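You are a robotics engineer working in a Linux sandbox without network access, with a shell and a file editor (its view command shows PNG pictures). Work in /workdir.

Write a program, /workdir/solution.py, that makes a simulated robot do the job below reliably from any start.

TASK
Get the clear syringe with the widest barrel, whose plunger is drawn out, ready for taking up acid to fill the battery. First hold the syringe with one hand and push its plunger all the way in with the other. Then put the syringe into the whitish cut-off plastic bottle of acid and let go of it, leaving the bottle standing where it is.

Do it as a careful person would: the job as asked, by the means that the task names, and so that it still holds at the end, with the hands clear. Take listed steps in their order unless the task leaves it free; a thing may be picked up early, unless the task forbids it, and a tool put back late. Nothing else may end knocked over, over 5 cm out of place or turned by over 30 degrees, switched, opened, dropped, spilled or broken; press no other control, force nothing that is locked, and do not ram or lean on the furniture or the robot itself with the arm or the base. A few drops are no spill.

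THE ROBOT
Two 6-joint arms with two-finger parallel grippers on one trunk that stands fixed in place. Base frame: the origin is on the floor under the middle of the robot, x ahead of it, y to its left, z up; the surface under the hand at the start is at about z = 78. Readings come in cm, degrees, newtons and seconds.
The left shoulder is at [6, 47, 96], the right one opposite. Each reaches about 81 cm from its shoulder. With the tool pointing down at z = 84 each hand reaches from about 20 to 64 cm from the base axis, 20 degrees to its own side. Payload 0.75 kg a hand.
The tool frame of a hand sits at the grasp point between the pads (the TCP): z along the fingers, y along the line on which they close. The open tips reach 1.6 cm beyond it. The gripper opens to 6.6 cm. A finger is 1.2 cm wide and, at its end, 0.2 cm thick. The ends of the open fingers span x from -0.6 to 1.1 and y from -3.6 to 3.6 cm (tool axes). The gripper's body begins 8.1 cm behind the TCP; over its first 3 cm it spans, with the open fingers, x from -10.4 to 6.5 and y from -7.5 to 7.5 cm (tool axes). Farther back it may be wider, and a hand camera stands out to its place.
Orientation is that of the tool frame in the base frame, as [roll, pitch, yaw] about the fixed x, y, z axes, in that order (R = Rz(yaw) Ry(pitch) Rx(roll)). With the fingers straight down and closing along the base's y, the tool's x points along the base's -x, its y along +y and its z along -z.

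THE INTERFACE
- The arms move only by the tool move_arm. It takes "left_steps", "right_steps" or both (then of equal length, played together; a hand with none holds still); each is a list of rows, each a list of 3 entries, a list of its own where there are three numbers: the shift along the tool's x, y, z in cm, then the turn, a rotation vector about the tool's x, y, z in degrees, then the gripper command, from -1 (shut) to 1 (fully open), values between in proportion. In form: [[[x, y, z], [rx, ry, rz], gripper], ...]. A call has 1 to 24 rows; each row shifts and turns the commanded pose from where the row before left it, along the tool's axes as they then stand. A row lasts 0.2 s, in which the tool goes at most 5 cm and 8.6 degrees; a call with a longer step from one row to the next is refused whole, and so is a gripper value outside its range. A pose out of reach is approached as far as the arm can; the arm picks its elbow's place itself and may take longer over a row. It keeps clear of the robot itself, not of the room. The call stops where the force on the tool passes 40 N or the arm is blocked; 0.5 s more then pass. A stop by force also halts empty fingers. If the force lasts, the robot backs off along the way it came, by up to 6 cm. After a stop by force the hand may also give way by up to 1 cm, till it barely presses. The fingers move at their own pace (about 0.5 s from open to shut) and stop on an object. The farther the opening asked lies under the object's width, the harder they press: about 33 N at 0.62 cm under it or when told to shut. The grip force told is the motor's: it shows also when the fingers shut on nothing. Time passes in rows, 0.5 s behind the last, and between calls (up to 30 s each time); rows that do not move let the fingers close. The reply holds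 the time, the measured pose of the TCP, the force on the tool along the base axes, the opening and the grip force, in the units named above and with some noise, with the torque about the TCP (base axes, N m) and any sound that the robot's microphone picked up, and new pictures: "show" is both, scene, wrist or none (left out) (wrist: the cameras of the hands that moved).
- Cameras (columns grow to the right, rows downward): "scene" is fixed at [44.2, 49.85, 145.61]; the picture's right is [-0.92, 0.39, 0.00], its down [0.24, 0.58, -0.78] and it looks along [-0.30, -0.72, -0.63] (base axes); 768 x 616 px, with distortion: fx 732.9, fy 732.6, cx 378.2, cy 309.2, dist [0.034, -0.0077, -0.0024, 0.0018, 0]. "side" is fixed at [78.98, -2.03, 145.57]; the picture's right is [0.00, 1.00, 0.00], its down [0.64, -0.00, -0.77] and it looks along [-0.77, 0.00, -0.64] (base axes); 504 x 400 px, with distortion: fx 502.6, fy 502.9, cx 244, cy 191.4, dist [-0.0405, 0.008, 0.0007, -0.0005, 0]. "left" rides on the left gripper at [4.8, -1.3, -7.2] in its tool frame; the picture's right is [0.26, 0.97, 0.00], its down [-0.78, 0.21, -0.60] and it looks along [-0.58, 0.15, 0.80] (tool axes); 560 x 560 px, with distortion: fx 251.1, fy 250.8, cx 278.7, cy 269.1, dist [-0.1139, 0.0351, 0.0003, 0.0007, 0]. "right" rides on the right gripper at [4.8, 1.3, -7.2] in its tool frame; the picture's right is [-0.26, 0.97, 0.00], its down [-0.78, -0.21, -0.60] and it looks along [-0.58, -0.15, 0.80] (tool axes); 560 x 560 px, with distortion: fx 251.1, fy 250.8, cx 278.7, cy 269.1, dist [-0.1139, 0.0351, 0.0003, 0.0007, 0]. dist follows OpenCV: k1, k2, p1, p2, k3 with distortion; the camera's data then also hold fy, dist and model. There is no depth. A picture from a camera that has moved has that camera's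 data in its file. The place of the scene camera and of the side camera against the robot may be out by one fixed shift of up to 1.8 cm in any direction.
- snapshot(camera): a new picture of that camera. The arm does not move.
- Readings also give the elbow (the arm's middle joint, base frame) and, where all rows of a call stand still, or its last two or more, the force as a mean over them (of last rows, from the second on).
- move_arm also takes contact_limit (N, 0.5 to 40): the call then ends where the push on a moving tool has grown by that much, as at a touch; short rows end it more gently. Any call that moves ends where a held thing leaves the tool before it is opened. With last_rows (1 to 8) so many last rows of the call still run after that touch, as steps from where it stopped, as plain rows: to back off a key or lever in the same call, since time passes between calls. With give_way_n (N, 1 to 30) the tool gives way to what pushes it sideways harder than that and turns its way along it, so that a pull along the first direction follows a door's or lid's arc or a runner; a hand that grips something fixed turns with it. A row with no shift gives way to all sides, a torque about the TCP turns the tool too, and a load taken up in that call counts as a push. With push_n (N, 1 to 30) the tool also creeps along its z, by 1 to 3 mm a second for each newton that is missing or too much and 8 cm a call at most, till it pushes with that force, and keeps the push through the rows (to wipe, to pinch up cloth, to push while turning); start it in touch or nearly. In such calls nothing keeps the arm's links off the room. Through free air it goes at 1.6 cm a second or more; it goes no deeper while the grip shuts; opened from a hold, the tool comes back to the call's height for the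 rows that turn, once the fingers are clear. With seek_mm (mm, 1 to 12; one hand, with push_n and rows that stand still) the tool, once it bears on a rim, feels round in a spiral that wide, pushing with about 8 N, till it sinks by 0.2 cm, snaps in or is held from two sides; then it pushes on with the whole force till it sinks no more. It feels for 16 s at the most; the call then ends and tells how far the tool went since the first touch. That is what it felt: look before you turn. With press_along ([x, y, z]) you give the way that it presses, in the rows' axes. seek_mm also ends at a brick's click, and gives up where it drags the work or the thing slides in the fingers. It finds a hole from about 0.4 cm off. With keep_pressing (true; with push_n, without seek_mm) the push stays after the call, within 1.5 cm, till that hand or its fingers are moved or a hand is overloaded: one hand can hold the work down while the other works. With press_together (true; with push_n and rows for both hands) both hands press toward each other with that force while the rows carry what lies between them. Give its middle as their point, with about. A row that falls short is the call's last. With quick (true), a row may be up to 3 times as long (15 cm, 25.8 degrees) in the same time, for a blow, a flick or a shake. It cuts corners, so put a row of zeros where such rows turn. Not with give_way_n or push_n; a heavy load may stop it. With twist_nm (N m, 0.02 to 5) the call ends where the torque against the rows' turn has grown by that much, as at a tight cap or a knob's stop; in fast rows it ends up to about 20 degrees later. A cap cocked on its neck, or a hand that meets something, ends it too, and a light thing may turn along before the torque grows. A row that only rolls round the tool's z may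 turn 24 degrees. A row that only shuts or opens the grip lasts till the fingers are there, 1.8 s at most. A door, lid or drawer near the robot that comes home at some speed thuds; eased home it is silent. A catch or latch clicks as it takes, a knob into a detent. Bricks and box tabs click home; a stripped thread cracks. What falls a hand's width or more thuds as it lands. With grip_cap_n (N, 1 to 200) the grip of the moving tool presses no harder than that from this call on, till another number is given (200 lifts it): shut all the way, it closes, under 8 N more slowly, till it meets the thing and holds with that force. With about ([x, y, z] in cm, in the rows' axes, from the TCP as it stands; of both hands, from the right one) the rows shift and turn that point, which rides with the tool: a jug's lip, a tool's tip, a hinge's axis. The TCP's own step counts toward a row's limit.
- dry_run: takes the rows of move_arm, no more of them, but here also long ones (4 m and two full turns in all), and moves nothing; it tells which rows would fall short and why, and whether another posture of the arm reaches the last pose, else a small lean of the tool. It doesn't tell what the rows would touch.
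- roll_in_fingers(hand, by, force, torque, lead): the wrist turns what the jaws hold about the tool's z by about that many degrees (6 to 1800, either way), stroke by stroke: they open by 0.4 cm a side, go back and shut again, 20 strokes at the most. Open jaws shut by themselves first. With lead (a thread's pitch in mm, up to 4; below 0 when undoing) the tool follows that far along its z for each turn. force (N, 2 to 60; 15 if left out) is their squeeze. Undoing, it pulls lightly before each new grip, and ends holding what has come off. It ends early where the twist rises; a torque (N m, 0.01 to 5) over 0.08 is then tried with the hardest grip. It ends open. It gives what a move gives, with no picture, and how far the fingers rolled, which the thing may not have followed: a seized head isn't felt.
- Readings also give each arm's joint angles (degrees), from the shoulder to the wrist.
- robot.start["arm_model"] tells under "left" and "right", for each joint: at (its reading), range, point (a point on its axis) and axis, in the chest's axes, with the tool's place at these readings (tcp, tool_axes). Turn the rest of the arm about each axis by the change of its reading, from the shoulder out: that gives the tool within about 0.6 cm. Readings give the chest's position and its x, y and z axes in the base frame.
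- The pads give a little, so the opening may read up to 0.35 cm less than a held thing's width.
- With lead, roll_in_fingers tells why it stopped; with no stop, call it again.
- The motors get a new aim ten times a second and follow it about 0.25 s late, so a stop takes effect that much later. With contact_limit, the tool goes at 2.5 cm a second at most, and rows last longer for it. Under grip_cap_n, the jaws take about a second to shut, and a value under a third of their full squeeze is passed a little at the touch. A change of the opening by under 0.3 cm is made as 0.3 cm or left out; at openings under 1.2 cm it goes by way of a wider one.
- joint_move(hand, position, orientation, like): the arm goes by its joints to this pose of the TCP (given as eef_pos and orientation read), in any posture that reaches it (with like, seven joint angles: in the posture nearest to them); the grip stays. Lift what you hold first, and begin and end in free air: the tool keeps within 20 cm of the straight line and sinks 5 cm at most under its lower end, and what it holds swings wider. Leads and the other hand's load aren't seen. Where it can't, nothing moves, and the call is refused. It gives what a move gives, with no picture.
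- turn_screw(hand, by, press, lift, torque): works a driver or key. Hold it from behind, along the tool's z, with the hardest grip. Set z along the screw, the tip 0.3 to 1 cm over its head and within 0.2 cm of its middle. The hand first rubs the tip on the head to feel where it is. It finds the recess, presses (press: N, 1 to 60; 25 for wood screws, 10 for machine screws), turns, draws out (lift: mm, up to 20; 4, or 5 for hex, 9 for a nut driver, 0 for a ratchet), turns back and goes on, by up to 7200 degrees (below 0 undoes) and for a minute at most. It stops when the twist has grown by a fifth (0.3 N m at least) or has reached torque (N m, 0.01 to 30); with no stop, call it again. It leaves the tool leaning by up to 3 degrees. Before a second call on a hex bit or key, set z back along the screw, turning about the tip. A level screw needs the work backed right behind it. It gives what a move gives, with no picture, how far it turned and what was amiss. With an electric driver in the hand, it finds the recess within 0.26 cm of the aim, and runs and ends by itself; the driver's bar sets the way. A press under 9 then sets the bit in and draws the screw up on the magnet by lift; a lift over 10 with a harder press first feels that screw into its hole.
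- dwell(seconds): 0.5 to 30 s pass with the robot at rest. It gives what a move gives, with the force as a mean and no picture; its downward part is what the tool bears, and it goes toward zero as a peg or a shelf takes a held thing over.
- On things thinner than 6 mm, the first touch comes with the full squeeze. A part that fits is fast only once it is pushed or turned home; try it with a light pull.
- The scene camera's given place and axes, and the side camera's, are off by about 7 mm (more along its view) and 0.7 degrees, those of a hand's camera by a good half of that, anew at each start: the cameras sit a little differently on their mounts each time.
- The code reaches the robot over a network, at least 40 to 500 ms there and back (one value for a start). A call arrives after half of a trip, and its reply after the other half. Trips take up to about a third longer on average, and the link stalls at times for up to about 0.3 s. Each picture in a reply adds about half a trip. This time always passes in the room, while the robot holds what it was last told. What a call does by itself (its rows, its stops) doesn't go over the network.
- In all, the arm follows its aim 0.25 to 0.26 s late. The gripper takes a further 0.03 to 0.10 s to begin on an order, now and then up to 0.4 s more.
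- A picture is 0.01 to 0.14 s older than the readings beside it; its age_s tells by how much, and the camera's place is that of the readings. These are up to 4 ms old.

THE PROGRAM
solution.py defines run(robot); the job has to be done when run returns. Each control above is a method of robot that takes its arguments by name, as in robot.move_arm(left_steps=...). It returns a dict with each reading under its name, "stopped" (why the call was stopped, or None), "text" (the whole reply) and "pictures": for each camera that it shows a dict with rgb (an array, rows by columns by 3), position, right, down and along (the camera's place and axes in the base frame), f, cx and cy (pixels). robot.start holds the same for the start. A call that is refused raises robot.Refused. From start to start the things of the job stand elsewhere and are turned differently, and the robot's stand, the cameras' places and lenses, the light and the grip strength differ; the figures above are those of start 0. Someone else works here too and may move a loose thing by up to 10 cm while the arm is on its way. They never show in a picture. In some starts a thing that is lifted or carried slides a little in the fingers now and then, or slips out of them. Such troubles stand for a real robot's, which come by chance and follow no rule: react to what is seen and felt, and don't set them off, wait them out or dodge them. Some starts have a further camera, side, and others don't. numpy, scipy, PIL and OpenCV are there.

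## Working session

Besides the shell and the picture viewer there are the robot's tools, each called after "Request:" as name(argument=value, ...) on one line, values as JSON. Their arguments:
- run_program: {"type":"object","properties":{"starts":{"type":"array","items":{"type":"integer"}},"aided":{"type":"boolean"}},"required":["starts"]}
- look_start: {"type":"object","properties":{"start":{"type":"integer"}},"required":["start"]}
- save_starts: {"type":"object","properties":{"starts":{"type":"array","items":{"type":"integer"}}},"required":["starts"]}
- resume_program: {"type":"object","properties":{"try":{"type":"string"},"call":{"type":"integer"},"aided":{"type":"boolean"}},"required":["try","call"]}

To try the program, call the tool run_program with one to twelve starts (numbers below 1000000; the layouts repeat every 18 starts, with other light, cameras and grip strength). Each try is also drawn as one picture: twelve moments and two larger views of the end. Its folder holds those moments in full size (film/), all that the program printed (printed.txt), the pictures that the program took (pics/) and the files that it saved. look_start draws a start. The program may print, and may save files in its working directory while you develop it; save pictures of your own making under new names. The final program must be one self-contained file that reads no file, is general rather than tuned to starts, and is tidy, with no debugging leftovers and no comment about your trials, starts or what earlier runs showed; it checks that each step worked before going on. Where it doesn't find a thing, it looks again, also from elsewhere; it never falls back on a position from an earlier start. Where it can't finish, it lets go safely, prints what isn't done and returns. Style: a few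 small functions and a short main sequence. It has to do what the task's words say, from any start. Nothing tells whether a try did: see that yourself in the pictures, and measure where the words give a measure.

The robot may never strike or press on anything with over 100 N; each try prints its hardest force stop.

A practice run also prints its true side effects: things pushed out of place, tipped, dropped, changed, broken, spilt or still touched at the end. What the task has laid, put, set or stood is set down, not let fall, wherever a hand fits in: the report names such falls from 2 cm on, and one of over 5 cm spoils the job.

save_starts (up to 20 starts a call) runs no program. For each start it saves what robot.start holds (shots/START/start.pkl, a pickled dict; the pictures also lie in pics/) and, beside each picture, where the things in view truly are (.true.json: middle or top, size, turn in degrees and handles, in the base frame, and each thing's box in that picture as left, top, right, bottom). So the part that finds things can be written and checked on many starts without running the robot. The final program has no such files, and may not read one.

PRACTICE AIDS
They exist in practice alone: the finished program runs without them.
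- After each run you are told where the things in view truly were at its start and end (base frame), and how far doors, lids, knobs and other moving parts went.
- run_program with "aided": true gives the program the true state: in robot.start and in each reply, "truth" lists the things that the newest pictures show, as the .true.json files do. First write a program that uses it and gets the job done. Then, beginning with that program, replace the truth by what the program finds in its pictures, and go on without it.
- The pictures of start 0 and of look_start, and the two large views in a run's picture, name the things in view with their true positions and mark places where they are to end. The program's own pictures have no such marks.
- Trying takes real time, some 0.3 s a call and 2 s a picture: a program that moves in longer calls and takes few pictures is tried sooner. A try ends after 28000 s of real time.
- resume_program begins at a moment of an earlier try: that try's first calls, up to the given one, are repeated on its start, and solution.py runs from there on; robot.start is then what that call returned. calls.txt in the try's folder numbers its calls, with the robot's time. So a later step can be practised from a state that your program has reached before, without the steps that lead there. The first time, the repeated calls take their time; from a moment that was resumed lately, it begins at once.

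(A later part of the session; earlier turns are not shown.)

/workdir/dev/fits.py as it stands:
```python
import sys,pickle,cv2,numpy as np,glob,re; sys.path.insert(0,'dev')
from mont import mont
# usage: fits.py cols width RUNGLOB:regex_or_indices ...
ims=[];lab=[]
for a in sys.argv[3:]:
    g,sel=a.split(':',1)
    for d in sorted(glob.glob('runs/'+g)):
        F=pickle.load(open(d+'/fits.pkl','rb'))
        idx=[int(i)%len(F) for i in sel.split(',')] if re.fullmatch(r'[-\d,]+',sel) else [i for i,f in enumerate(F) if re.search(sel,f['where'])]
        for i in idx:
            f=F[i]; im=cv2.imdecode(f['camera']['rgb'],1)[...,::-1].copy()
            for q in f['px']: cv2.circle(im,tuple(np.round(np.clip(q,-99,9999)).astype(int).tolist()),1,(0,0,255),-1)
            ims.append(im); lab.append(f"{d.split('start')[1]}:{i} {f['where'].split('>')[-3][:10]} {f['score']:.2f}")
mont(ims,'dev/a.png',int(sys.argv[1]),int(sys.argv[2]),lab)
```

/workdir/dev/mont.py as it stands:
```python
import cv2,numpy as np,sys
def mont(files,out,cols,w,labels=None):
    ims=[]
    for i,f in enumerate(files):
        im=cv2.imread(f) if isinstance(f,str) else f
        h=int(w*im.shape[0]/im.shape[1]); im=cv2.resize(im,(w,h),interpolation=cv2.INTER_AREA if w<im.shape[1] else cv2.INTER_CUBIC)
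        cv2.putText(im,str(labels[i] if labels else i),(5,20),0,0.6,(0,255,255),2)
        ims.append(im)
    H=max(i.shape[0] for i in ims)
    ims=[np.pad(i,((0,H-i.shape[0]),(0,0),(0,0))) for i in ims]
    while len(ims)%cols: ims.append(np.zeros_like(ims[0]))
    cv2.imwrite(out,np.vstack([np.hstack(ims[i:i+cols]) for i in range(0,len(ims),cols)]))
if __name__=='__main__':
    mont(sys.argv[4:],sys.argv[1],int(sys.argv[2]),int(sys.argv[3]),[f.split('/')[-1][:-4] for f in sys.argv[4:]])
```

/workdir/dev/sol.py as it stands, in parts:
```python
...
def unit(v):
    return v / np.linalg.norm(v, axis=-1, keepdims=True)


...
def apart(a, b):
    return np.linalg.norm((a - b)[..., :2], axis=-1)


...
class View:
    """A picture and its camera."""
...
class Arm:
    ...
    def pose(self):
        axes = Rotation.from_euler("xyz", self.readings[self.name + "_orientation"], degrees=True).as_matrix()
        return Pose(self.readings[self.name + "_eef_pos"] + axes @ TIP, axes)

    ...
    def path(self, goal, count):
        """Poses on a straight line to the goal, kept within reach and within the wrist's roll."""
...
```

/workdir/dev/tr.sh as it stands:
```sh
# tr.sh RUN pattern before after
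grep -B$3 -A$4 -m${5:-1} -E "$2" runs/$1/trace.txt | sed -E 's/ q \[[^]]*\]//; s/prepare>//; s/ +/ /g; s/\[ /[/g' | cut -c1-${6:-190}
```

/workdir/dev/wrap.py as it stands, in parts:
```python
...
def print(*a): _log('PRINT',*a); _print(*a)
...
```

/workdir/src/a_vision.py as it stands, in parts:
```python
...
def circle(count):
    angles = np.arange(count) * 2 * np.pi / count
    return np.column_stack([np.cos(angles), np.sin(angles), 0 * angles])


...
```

Request:
run_program(starts=[4,2,9,7,12,1,5,6], aided=true)

```text
start 4: the program ran to its end; ended at 143 s after 110 calls; force stops 0; side effects: none; picture: runs/012_start4/film.png
truly, at the start (base frame, cm): wide syringe middle [43.2, 4.9, 78.7], turned 112.0 degrees; wide syringe plunger middle [45.8, -1.4, 78.9], slid to 3.5 (shut 0.0, open 4.2); cut-off plastic bottle middle [29.8, -12.1, 84.3], turned 44.0 degrees; blue and yellow business card middle [56.8, 15.2, 78.0], turned 1.0 degrees; white business card middle [56.8, 20.8, 78.0], turned 1.0 degrees; voltmeter clip middle [62.2, -27.0, 78.5], turned 5.0 degrees; tarnished steel ruler middle [61.8, -10.0, 78.1], turned -91.0 degrees
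truly, at the end (base frame, cm): wide syringe middle [29.7, -12.7, 85.0], turned -98.0 degrees; wide syringe plunger middle [30.1, -10.4, 87.3], slid to -0.0 (shut 0.0, open 4.2); cut-off plastic bottle middle [29.8, -12.1, 84.3], turned 44.0 degrees; black meter lead middle [55.1, -42.2, 78.3]; red probe lead middle [55.3, -48.0, 78.2]
truly, parts that move: wide syringe plunger slides from 0 (shut) to 42 (open) mm: 35 at the start, -0 to 35 on the way, -0 at the end; voltmeter clip jaw turns from 0 (shut) to 27 (open) degrees: -0 at the start, -0 to -0 on the way, -0 at the end; voltmeter dial turns from 0 (shut) to 55 (open) degrees: 0 at the start, 0 to 0 on the way, 0 at the end; tweezers arm turns from 0 (shut) to 5 (open) degrees: -0 at the start, -0 to -0 on the way, -0 at the end
hook 4 swap
Done: the plunger is in and the syringe is in the bottle.

start 2: the program ran to its end; ended at 234 s after 114 calls; force stops 0; side effects: none; picture: runs/012_start2/film.png
truly, at the start (base frame, cm): wide syringe middle [35.9, -4.4, 78.7], turned -82.0 degrees; wide syringe plunger middle [34.9, 2.3, 78.9], slid to 3.5 (shut 0.0, open 4.2); cut-off plastic bottle middle [28.1, -39.8, 84.3], turned 130.0 degrees; voltmeter clip middle [57.2, -32.0, 78.5], turned 5.0 degrees; voltmeter clip jaw middle [57.1, -33.0, 78.5], turned to -0.0 degrees (shut 0.0, open 27.0); black meter lead middle [50.1, -47.2, 78.3]; red test probe middle [58.9, -37.3, 78.8], turned -8.0 degrees; blue and yellow business card middle [51.9, 10.1, 78.0], turned 0.0 degrees; voltmeter dial middle [60.2, -46.0, 81.5], turned to 0.0 degrees (shut 0.0, open 55.0); white business card middle [51.8, 15.7, 78.0], turned 0.0 degrees; tarnished steel ruler middle [56.8, -15.0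, 78.1], turned -91.0 degrees; red probe lead middle [50.3, -53.0, 78.2]; needle voltmeter middle [62.8, -46.0, 79.7], turned -90.0 degrees
truly, at the end (base frame, cm): wide syringe middle [35.9, -4.4, 78.7], turned -82.0 degrees; wide syringe plunger middle [34.9, 2.3, 78.9], slid to 3.5 (shut 0.0, open 4.2); cut-off plastic bottle middle [28.1, -39.8, 84.3], turned 130.0 degrees; black meter lead middle [50.1, -47.2, 78.3]; red probe lead middle [50.3, -53.0, 78.2]; voltmeter dial middle [60.2, -46.0, 81.5], turned to 0.0 degrees (shut 0.0, open 55.0)
truly, parts that move: wide syringe plunger slides from 0 (shut) to 42 (open) mm: 35 at the start, 35 to 35 on the way, 35 at the end; voltmeter clip jaw turns from 0 (shut) to 27 (open) degrees: -0 at the start, -0 to -0 on the way, -0 at the end; voltmeter dial turns from 0 (shut) to 55 (open) degrees: 0 at the start, 0 to 0 on the way, 0 at the end; fan switch turns from -12 (shut) to 12 (open) degrees: -12 at the start, -12 to -12 on the way, -12 at the end; tweezers arm turns from 0 (shut) to 5 (open) degrees: -0 at the start, -0 to -0 on the way, -0 at the end; fan wheel turns from 0 (shut) to 360 (open) degrees: -0 at the start, -0 to -0 on the way, -0 at the end
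hook 2 fetch
Trouble: the syringe is not to be seen where it should be.
Trouble: the syringe is not to be seen where it should be.
Trouble: the syringe is not to be seen where it should be.
Trouble: the syringe is not to be seen where it should be.
Trouble: the syringe is not to be seen where it should be.
Trouble: the syringe is not to be seen where it should be.
Trouble: the syringe is not to be seen where it should be.
Not done: the syringe is not in the bottle, and its plunger may be out.

start 9: the program ran to its end; ended at 211 s after 158 calls; force stops 0; side effects: wide syringe is still touched; picture: runs/012_start9/film.png
truly, at the start (base frame, cm): wide syringe middle [37.0, 2.8, 78.7], turned -130.0 degrees; wide syringe plunger middle [41.4, 8.0, 78.9], slid to 3.5 (shut 0.0, open 4.2); cut-off plastic bottle middle [39.3, -16.5, 84.3], turned 104.0 degrees; blue and yellow business card middle [51.8, 10.2, 78.0], turned 1.0 degrees; white business card middle [51.8, 15.8, 78.0], turned 1.0 degrees
truly, at the end (base frame, cm): wide syringe middle [27.1, -2.5, 81.7], turned -5.0 degrees; wide syringe plunger middle [24.6, -2.3, 83.9], slid to -0.0 (shut 0.0, open 4.2); cut-off plastic bottle middle [39.3, -16.5, 84.3], turned 104.0 degrees; blue and yellow business card middle [51.8, 10.2, 78.0], turned 1.0 degrees; white business card middle [51.8, 15.8, 78.0], turned 1.0 degrees; tarnished steel ruler middle [56.8, -15.0, 78.1], turned -91.0 degrees; bright steel ruler middle [64.8, -13.1, 78.0], turned 172.0 degrees
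truly, parts that move: wide syringe plunger slides from 0 (shut) to 42 (open) mm: 35 at the start, -0 to 35 on the way, -0 at the end; voltmeter dial turns from 0 (shut) to 55 (open) degrees: 0 at the start, 0 to 0 on the way, 0 at the end; voltmeter clip jaw turns from 0 (shut) to 27 (open) degrees: -0 at the start, -0 to -0 on the way, -0 at the end; tweezers arm turns from 0 (shut) to 5 (open) degrees: -0 at the start, -0 to -0 on the way, -0 at the end
hook 9 rear
Trouble: test.
Trouble: the right arm was stopped: out of reach.
Trouble: the right arm was stopped: out of reach.
Trouble: the right arm was stopped: out of reach.
Trouble: the right arm was stopped: out of reach.
Trouble: the right arm was stopped: out of reach.
Trouble: the right arm was stopped: out of reach.
Not done: the syringe is not in the bottle.

start 7: the program ran to its end; ended at 441 s after 262 calls; force stops 0; side effects: none; picture: runs/012_start7/film.png
truly, at the start (base frame, cm): wide syringe middle [41.2, 3.3, 78.7], turned -82.0 degrees; wide syringe plunger middle [40.3, 10.0, 78.9], slid to 3.5 (shut 0.0, open 4.2); cut-off plastic bottle middle [42.9, -19.7, 84.3], turned -85.0 degrees; blue and yellow business card middle [56.9, 15.1, 78.0], turned 0.0 degrees; white business card middle [56.8, 20.7, 78.0], turned 0.0 degrees
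truly, at the end (base frame, cm): wide syringe middle [42.7, -20.4, 85.3], turned -103.0 degrees; wide syringe plunger middle [43.3, -17.8, 87.2], slid to -0.0 (shut 0.0, open 4.2); cut-off plastic bottle middle [42.9, -19.7, 84.3], turned -85.0 degrees; black meter lead middle [55.1, -42.2, 78.3]; red probe lead middle [55.3, -48.0, 78.2]
truly, parts that move: wide syringe plunger slides from 0 (shut) to 42 (open) mm: 35 at the start, -0 to 35 on the way, -0 at the end; voltmeter clip jaw turns from 0 (shut) to 27 (open) degrees: -0 at the start, -0 to -0 on the way, -0 at the end; voltmeter dial turns from 0 (shut) to 55 (open) degrees: 0 at the start, 0 to 0 on the way, 0 at the end; fan switch turns from -12 (shut) to 12 (open) degrees: -12 at the start, -12 to -12 on the way, -12 at the end; tweezers arm turns from 0 (shut) to 5 (open) degrees: -0 at the start, -0 to -0 on the way, -0 at the end
hook 7 blind
Trouble: the bottle is nowhere to be seen.
Trouble: the bottle is nowhere to be seen.
Trouble: the bottle is nowhere to be seen.
Trouble: the bottle is nowhere to be seen.
Done: the plunger is in and the syringe is in the bottle.

start 12: the program ran to its end; ended at 223 s after 158 calls; force stops 0; side effects: none; picture: runs/012_start12/film.png
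truly, at the start (base frame, cm): wide syringe middle [25.0, 3.3, 78.7], turned 79.0 degrees; wide syringe plunger middle [23.7, -3.3, 78.9], slid to 3.5 (shut 0.0, open 4.2); cut-off plastic bottle middle [39.6, -17.7, 84.3], turned 90.0 degrees; blue and yellow business card middle [51.8, 15.2, 78.0], turned 1.0 degrees; white business card middle [51.8, 20.8, 78.0], turned 1.0 degrees
truly, at the end (base frame, cm): wide syringe middle [39.0, -17.3, 84.8], turned -175.0 degrees; wide syringe plunger middle [40.8, -17.2, 87.5], slid to -0.0 (shut 0.0, open 4.2); cut-off plastic bottle middle [39.6, -17.7, 84.3], turned 90.0 degrees; black meter lead middle [50.1, -42.2, 78.3]; red probe lead middle [50.3, -48.0, 78.2]; voltmeter dial middle [60.2, -41.0, 81.5], turned to 0.0 degrees (shut 0.0, open 55.0)
truly, parts that move: wide syringe plunger slides from 0 (shut) to 42 (open) mm: 35 at the start, -0 to 35 on the way, -0 at the end; voltmeter clip jaw turns from 0 (shut) to 27 (open) degrees: -0 at the start, -0 to -0 on the way, -0 at the end; voltmeter dial turns from 0 (shut) to 55 (open) degrees: 0 at the start, 0 to 0 on the way, 0 at the end; tweezers arm turns from 0 (shut) to 5 (open) degrees: -0 at the start, -0 to -0 on the way, -0 at the end; fan switch turns from -12 (shut) to 12 (open) degrees: -12 at the start, -12 to -12 on the way, -12 at the end
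hook 12 drop
Trouble: the syringe is not to be seen where it should be.
Trouble: the syringe has left the left hand.
Done: the plunger is in and the syringe is in the bottle.

start 1: the program ran to its end; ended at 158 s after 120 calls; force stops 0; side effects: none; picture: runs/012_start1/film.png
truly, at the start (base frame, cm): wide syringe middle [38.6, 0.3, 78.7], turned -103.0 degrees; wide syringe plunger middle [40.1, 6.9, 78.9], slid to 3.5 (shut 0.0, open 4.2); cut-off plastic bottle middle [40.1, -19.1, 84.3], turned -13.0 degrees; tarnished steel ruler middle [56.8, -15.0, 78.1], turned -91.0 degrees; blue and yellow business card middle [51.9, 10.1, 78.0], turned 0.0 degrees; white business card middle [51.8, 15.7, 78.0], turned 0.0 degrees; voltmeter clip middle [57.2, -32.0, 78.5], turned 5.0 degrees; voltmeter clip jaw middle [57.1, -33.0, 78.5], turned to -0.0 degrees (shut 0.0, open 27.0)
truly, at the end (base frame, cm): wide syringe middle [39.8, -19.6, 84.9], turned -124.0 degrees; wide syringe plunger middle [40.9, -18.0, 87.5], slid to -0.0 (shut 0.0, open 4.2); cut-off plastic bottle middle [40.1, -19.1, 84.3], turned -13.0 degrees; black meter lead middle [50.1, -47.2, 78.3]; red probe lead middle [50.3, -53.0, 78.2]; voltmeter dial middle [60.2, -46.0, 81.5], turned to 0.0 degrees (shut 0.0, open 55.0); red test probe middle [58.9, -37.3, 78.8], turned -8.0 degrees; voltmeter clip jaw middle [57.1, -33.0, 78.5], turned to -0.0 degrees (shut 0.0, open 27.0); voltmeter clip middle [57.2, -32.0, 78.5], turned 5.0 degrees
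truly, parts that move: wide syringe plunger slides from 0 (shut) to 42 (open) mm: 35 at the start, -0 to 35 on the way, -0 at the end; voltmeter clip jaw turns from 0 (shut) to 27 (open) degrees: -0 at the start, -0 to -0 on the way, -0 at the end; tweezers arm turns from 0 (shut) to 5 (open) degrees: -0 at the start, -0 to -0 on the way, -0 at the end; voltmeter dial turns from 0 (shut) to 55 (open) degrees: 0 at the start, 0 to 0 on the way, 0 at the end
hook 1 bottle
Trouble: the bottle is not to be seen where it should be.
Done: the plunger is in and the syringe is in the bottle.

start 5: the program ran to its end; ended at 166 s after 127 calls; force stops 0; side effects: none; picture: runs/012_start5/film.png
truly, at the start (base frame, cm): wide syringe middle [45.8, 4.4, 78.7], turned 12.0 degrees; wide syringe plunger middle [39.2, 3.1, 78.9], slid to 3.5 (shut 0.0, open 4.2); cut-off plastic bottle middle [34.0, -25.3, 84.3], turned 8.0 degrees; blue and yellow business card middle [56.9, 10.1, 78.0], turned 0.0 degrees; white business card middle [56.8, 15.7, 78.0], turned 0.0 degrees; tarnished steel ruler middle [61.8, -15.0, 78.1], turned -91.0 degrees
truly, at the end (base frame, cm): wide syringe middle [33.5, -25.9, 85.3], turned -157.0 degrees; wide syringe plunger middle [35.9, -24.9, 87.3], slid to -0.0 (shut 0.0, open 4.2); cut-off plastic bottle middle [34.0, -25.3, 84.3], turned 8.0 degrees; black meter lead middle [55.1, -47.2, 78.3]; red probe lead middle [55.3, -53.0, 78.2]
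truly, parts that move: wide syringe plunger slides from 0 (shut) to 42 (open) mm: 35 at the start, -0 to 35 on the way, -0 at the end; voltmeter clip jaw turns from 0 (shut) to 27 (open) degrees: -0 at the start, -0 to -0 on the way, -0 at the end; tweezers arm turns from 0 (shut) to 5 (open) degrees: -0 at the start, -0 to -0 on the way, -0 at the end; voltmeter dial turns from 0 (shut) to 55 (open) degrees: 0 at the start, 0 to 0 on the way, 0 at the end
hook 5 syringe
Trouble: the syringe is not to be seen where it should be.
Done: the plunger is in and the syringe is in the bottle.

start 6: the program ran to its end; ended at 134 s after 87 calls; force stops 0; side effects: none; picture: runs/012_start6/film.png
truly, at the start (base frame, cm): wide syringe middle [24.5, -8.0, 78.7], turned -101.0 degrees; wide syringe plunger middle [25.8, -1.4, 78.9], slid to 3.5 (shut 0.0, open 4.2); cut-off plastic bottle middle [35.5, -17.2, 84.3], turned -78.0 degrees; blue and yellow business card middle [51.9, 5.1, 78.0], turned 0.0 degrees; white business card middle [51.8, 10.7, 78.0], turned 0.0 degrees; tarnished steel ruler middle [56.8, -20.0, 78.1], turned -91.0 degrees; voltmeter clip middle [57.2, -37.0, 78.5], turned 5.0 degrees; voltmeter clip jaw middle [57.1, -38.0, 78.5], turned to -0.0 degrees (shut 0.0, open 27.0)
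truly, at the end (base frame, cm): wide syringe middle [27.8, -0.5, 78.7], turned 176.0 degrees; wide syringe plunger middle [31.0, -0.7, 78.8], slid to 0.0 (shut 0.0, open 4.2); cut-off plastic bottle middle [35.5, -17.2, 84.3], turned -78.0 degrees; black meter lead middle [50.1, -52.2, 78.3]; red probe lead middle [50.3, -58.0, 78.2]; voltmeter clip middle [57.2, -37.0, 78.5], turned 5.0 degrees; red test probe middle [58.9, -42.3, 78.8], turned -8.0 degrees; voltmeter dial middle [60.2, -51.0, 81.5], turned to 0.0 degrees (shut 0.0, open 55.0)
truly, parts that move: wide syringe plunger slides from 0 (shut) to 42 (open) mm: 35 at the start, -0 to 35 on the way, 0 at the end; voltmeter clip jaw turns from 0 (shut) to 27 (open) degrees: -0 at the start, -0 to -0 on the way, -0 at the end; voltmeter dial turns from 0 (shut) to 55 (open) degrees: 0 at the start, 0 to 0 on the way, 0 at the end
hook 6 giveup
Trouble: test.
Not done: the syringe is not in the bottle, and its plunger may be out.
```

```bash
cd /workdir && sh dev/tr.sh 012_start2 PRINT 6 0; echo; grep -A14 -m1 '= plan_laying' runs/012_start9/trace.txt | sed -E 's/prepare>//; s/ +/ /g' | cut -c1-330; grep -E '= (find|survey)' runs/012_start7/trace.txt | cut -c1-120;  python3 dev/fits.py 5 320 '012_start2:6,13' '012_start7:2,3,4,5,6,7,8,9'
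```

```text
start SYR [35.9, -4.4, 78.7] ax [-0.14, 0.99, 0.02] now 3.5 BOT [28.1, -39.8, 84.3] 130.0
PRINT hook 2 fetch

 = plan_laying (4.62 <[24.02 0.06 82.51] z[ 0.87 -0. -0.5 ] x[-0.5 0. -0.87]>) [fit 15] 0.3s score 0.78 
95 t132.5 free_hands>lay_down>travel R [ 24.26 -0.66 106.46] lag [ 0.24 -0.72 0.16] z [ 0.85 0.01 -0.53] Fz -5.6 w 1.48 q [ 90 21 76 -58 86 88] 
96 t133.3 free_hands>lay_down>travel R [ 24.02 -0.14 106.66] lag [-0. -0.2 0.36] z [ 0.87 0. -0.5 ] Fz -2.2 w 1.48 q [ 91 22 75 -60 87 96] 
97 t135.2 free_hands>lay_down>travel R [23.96 0.36 92.47] lag [-0.06 0.3 0.95] z [ 0.87 0.01 -0.5 ] Fz 5.6 w 1.48 q [ 91 32 87 -63 76 117] 
98 t136.0 free_hands>lay_down>check_held>view R [23.99 0.37 92.4 ] lag [-0.03 0.31 0.88] z [ 0.87 0. -0.5 ] Fz 6.3 w 1.48 q [ 91 32 87 -63 76 117] 
99 pic right SYR [26.8, -1.9, 87.6] ax [-0.73, 0.1, 0.68] now -0.0 BOT [39.3, -16.5, 84.3] 104.0
 = check_held None [fit 16] 0.2s <[-0.23 0.01 -0.55] z[-0.04 0.07 -1. ] x[ 1. 0. -0.04]> score 0.60 
 = plan_laying (4.20 <[23.74 0.27 81.81] z[ 0.94 -0. -0.34] x[-0.34 0. -0.94]>) [fit 16] 0.3s score 0.60 
100 t137.8 free_hands>lay_down R [24.04 0.53 86.64] lag [0.3 0.26 0.83] z [ 0.94 0. -0.34] Fz 6.3 w 1.48 q [ 93 43 88 -73 79 130] 
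101 t139.1 free_hands>lay_down R [24. 0.57 86.64] lag [0.26 0.3 5.53] z [ 0.94 0.01 -0.34] Fz 12.1 w 1.48 q [ 93 43 88 -74 79 130] right hand out of reach, approached as far as the arm can: row 3 (row 3: the arm would meet the robot's body; short by 0.4 cm and 0.0 degrees)
PRINT Trouble: the right arm was stopped: out of reach.
102 t140.3 back_off>grip L [ 28.04 41.87 109.54] lag [ 0.04 -0.14 -0.47] z [-0.02 -0.01 -1. ] Fz -5.0 w 3.97 q [ 12 -23 103 1 101 12] 
103 pic scene SYR [27.8, -2.4, 82.4] ax [-0.84, 0.12, 0.53] now -0.0 BOT [39.3, -16.5, 84.3] 104.0
104 pic side SYR [27.8, -2.4, 82.4] ax [-0.84, 0.12, 0.53] now -0.0 BOT [39.3, -16.5, 84.3] 104.0
 = find <[ 38.67 -16.7 77.94] z[0. 0. 1.] x[-0.26 0.97 0. ]> [fit 18] 2.3s score 0.78 
      = find <[ 41.69 -19.36  78.57] z[0. 0. 1.] x[-0.3   0.96  0.  ]> [fit 41] 9.4s  score 0.44 
      = survey (25.00 <[ 41.69 -19.36  78.57] z[0. 0. 1.] x[-0.3   0.96  0.  ]>) [fit 41] 9.5s  score 0.44 
      = find <[41.85  7.27 79.24] z[-0.12  0.99 -0.01] x[-0.99 -0.12 -0.01]> [fit 45] 3.9s  score 0.81 
```

View /workdir/dev/a.png

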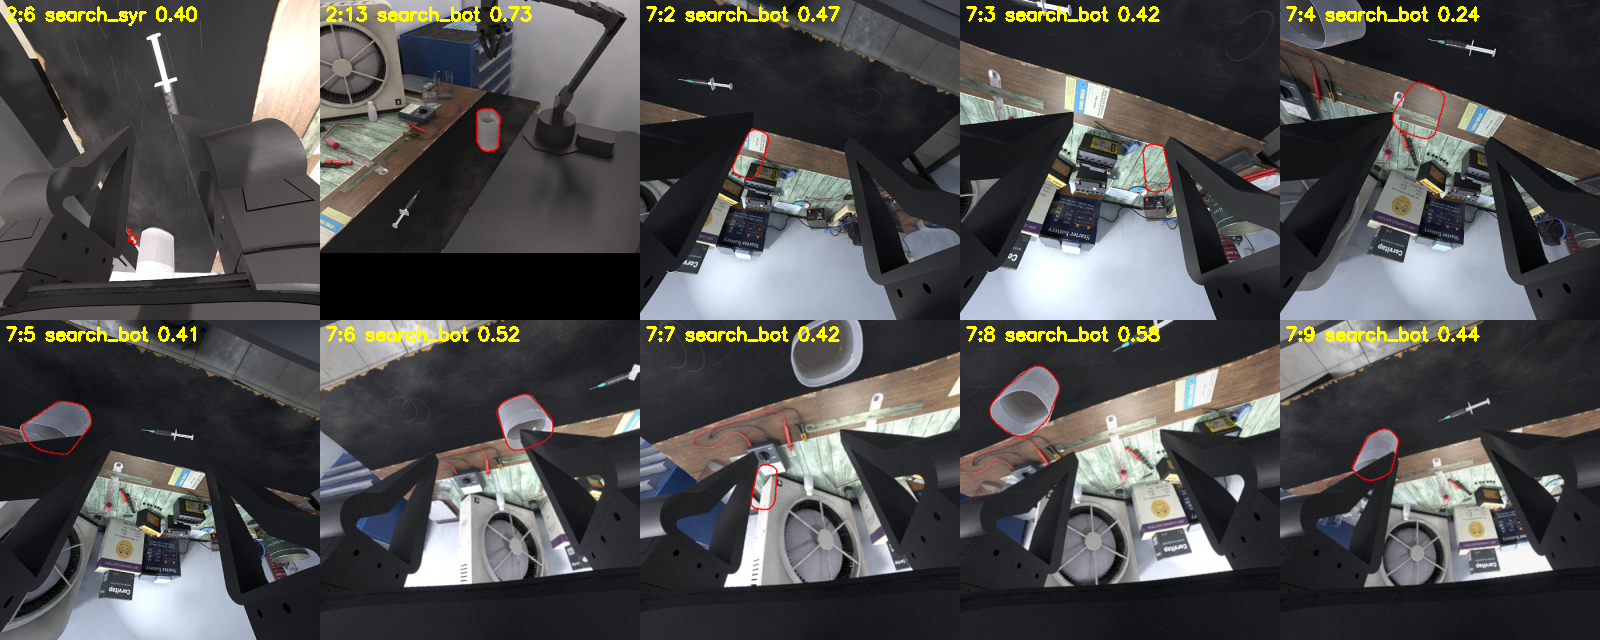

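```bash
cd /workdir && cat > dev/stats.py <<'E'
import sys,pickle,glob,collections,numpy as np,re
D=collections.defaultdict(list)
for d in sorted(sum((glob.glob('runs/'+p) for p in sys.argv[1:]),[])):
    c=collections.Counter()
    for f in pickle.load(open(d+'/fits.pkl','rb')):
        w=f['where']
        if 'empty' in w or 'before' in w: continue
        w='>'.join(dict.fromkeys(x for x in w.split('>') if x not in('prepare','fit','fit_syringe','')));c[w]+=1
        if c[w]<=2: D[w,c[w]].append((round(float(f['score']),2),d.split('start')[1]))
for k,v in D.items(): v.sort(); print(k[0][-52:].ljust(52),k[1],len(v),'med',v[len(v)//2][0],' '.join(f'{a}@{b}' for a,b in v[:4]),'max',v[-1][0])
E
python3 dev/stats.py '010*' '011*'; cat > dev/t14.py <<'E'
import sys,pickle,json,glob; sys.path.insert(0,'dev')
import sol
from sol import *
from multiprocessing import Pool
cv2.setNumThreads(1)
sol.best=lambda s:list(s)
def job(s):
    d=pickle.load(open(f'shots/{s}/start.pkl','rb')); T={}
    for f in glob.glob(f'shots/{s}/pics/*.true.json'): T.update({o['name']:o for o in json.load(open(f))['things']})
    a=unit(np.array(T['wide syringe plunger']['axis']));fl=np.array(T['wide syringe']['centre'])+4.6*a;b=np.array(T['cut-off plastic bottle']['centre'])
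    o=[]
    for cam in ('scene','side'):
        for se,t in((search_bottle,b),(search_syringe,fl)):
            if cam not in d['pictures']: o+=[np.nan]*2; continue
            L=se(View(d['pictures'][cam])); o+=[max([x.score for x in L if (apart(x.pose.p,t)<3.5)==k],default=0) for k in (True,False)]
    return [s]+o
R=np.array(Pool().map(job,eval(sys.argv[1])))
for i,n in enumerate(['scene bottle','scene syr','side bottle','side syr']):
    t,f=R[:,1+2*i],R[:,2+2*i]
    print(n,'true',[(int(R[j,0]),round(float(t[j]),2)) for j in np.argsort(t)[:6]],'false',[(int(R[j,0]),round(float(f[j]),2)) for j in np.argsort(-f)[:5]])
E
OMP_NUM_THREADS=1 OPENBLAS_NUM_THREADS=1 python3 dev/t14.py 'range(36)'
```

```text
survey>calibrate>fit_fingers                         1 20 med 0.74 0.69@4044 0.69@64 0.7@3039 0.7@3039 max 0.8
survey>calibrate>fit_fingers                         2 20 med 0.76 0.71@1006 0.71@70 0.71@72 0.73@2022 max 0.81
survey>find>search_bottle>fit_bottle                 1 20 med 0.77 0.5@62 0.57@72 0.58@49 0.61@4044 max 0.81
survey>find>search_bottle>fit_bottle                 2 20 med 0.79 0.54@26 0.66@53 0.71@58 0.72@65 max 0.84
choose_hands>find>search_syringe                     1 20 med 0.81 0.74@3039 0.74@3039 0.78@57 0.78@70 max 0.85
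choose_hands>find>search_syringe                     2 20 med 0.81 0.79@57 0.8@50 0.8@58 0.8@69 max 0.84
pick_up>search_syringe                               1 20 med 0.8 0.62@62 0.69@2022 0.72@53 0.75@3039 max 0.84
pick_up                                              1 20 med 0.79 0.64@62 0.67@3039 0.67@3039 0.67@49 max 0.83
pick_up>check_held                                   1 20 med 0.58 0.37@4044 0.37@4044 0.49@49 0.51@1006 max 0.71
push_plunger>line_up                                 1 20 med 0.8 0.67@50 0.7@2022 0.71@62 0.72@1006 max 0.85
push_plunger>line_up                                 2 20 med 0.83 0.61@3039 0.76@3039 0.79@2022 0.79@58 max 0.86
push_plunger>plunger_gap                             1 8 med 0.54 0.16@3039 0.29@4044 0.48@49 0.52@2022 max 0.71
take_over>line_up                                    1 20 med 0.78 0.66@70 0.69@1006 0.73@69 0.74@50 max 0.85
take_over>line_up                                    2 20 med 0.76 0.69@58 0.7@4044 0.71@3039 0.71@3039 max 0.85
put_into_bottle>look_at_bottle>fit_bottle            1 20 med 0.67 0.45@62 0.47@26 0.62@1006 0.62@64 max 0.77
put_into_bottle>check_held                           1 20 med 0.71 0.63@1006 0.64@4044 0.66@57 0.68@4044 max 0.77
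put_into_bottle>fit_bottle                           1 20 med 0.68 0.41@26 0.43@62 0.54@3039 0.55@69 max 0.72
put_into_bottle>fit_bottle                           2 20 med 0.59 0.37@26 0.38@62 0.48@3039 0.48@57 max 0.66
in_bottle>look_at_bottle>fit_bottle                  1 8 med 0.76 0.47@26 0.65@1006 0.75@50 0.75@53 max 0.81
in_bottle                                            1 8 med 0.71 0.58@50 0.66@1006 0.69@53 0.7@26 max 0.78
pick_up>search_syringe                               2 4 med 0.79 0.76@3039 0.79@3039 0.79@59 0.8@4044 max 0.8
pick_up                                              2 4 med 0.8 0.66@3039 0.79@59 0.8@3039 0.8@4044 max 0.8
pick_up>check_held                                   2 3 med 0.74 0.64@3039 0.74@4044 0.77@59 max 0.77
push_plunger>plunger_gap                             2 2 med 0.47 0.43@3039 0.47@4044 max 0.47
put_into_bottle>in_bottle>look_at_bottle>fit_bottle  1 12 med 0.77 0.48@62 0.66@72 0.73@4044 0.73@57 max 0.82
put_into_bottle>in_bottle                            1 12 med 0.72 0.56@3039 0.6@71 0.66@58 0.68@72 max 0.78
free_hands>lay_down>check_held                       1 1 med 0.45 0.45@59 max 0.45
scene bottle true [(24, 0.59), (5, 0.65), (25, 0.65), (11, 0.65), (35, 0.66), (6, 0.68)] false [(32, 0.43), (26, 0.39), (29, 0.38), (18, 0.37), (24, 0.34)]
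scene syr true [(33, 0.75), (11, 0.77), (24, 0.77), (18, 0.78), (10, 0.79), (15, 0.79)] false [(3, 0.45), (12, 0.44), (17, 0.44), (9, 0.43), (7, 0.43)]
side bottle true [(14, 0.0), (26, 0.45), (8, 0.48), (29, 0.62), (35, 0.67), (7, 0.7)] false [(35, 0.43), (12, 0.42), (11, 0.38), (33, 0.36), (26, 0.36)]
side syr true [(16, 0.74), (15, 0.75), (29, 0.75), (21, 0.76), (17, 0.77), (28, 0.78)] false [(8, 0.61), (17, 0.5), (0, 0.46), (26, 0.45), (18, 0.44)]
```

```bash
cd /workdir && python3 - <<'E'
import sys,pickle,cv2,numpy as np; sys.path.insert(0,'dev')
from mont import mont
ims=[];lab=[]
for d,i in [('011_start62',2),('011_start62',3),('011_start72',2),('010_start49',2),('011_start4044',2),('010_start26',3),('011_start3039',-1),('011_start71',-1),('011_start62',-2),('011_start62','pick_up>search')]:
    F=pickle.load(open(f'runs/{d}/fits.pkl','rb')); f=F[i] if isinstance(i,int) else [x for x in F if i in x['where']][0]
    im=cv2.resize(cv2.imdecode(f['camera']['rgb'],1)[...,::-1].copy(),None,fx=2,fy=2); px=f['px']*2+.5
    for q in px[::2]: cv2.circle(im,tuple(np.round(q).astype(int).tolist()),1,(0,0,255),-1)
    c=(px.max(0)+px.min(0))/2; r=int(max(np.ptp(px,axis=0).max()*1.5,260))
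    ims.append(cv2.resize(cv2.getRectSubPix(im,(r,r),tuple(c.tolist())),(320,320))); lab.append(f"{d[9:]}:{i} {f['score']:.2f}")
mont(ims,'dev/a.png',5,320,lab)
E
grep -E 'pic (scene|side)|= find' runs/011_start62/trace.txt | cut -c1-100
```

```text
17    pic scene 
18    pic side 
      = find <[39.01 10.55 78.63] z[0. 0. 1.] x[-0.02  1.    0.  ]> [fit 3] 2.1s  score 0.79 
19    pic scene 
20    pic side 
      = find <[29.39 21.48 78.78] z[ 0.92 -0.4  -0.01] x[ 0.4   0.92 -0.  ]> [fit 5] 1.9s  score 0.8
```

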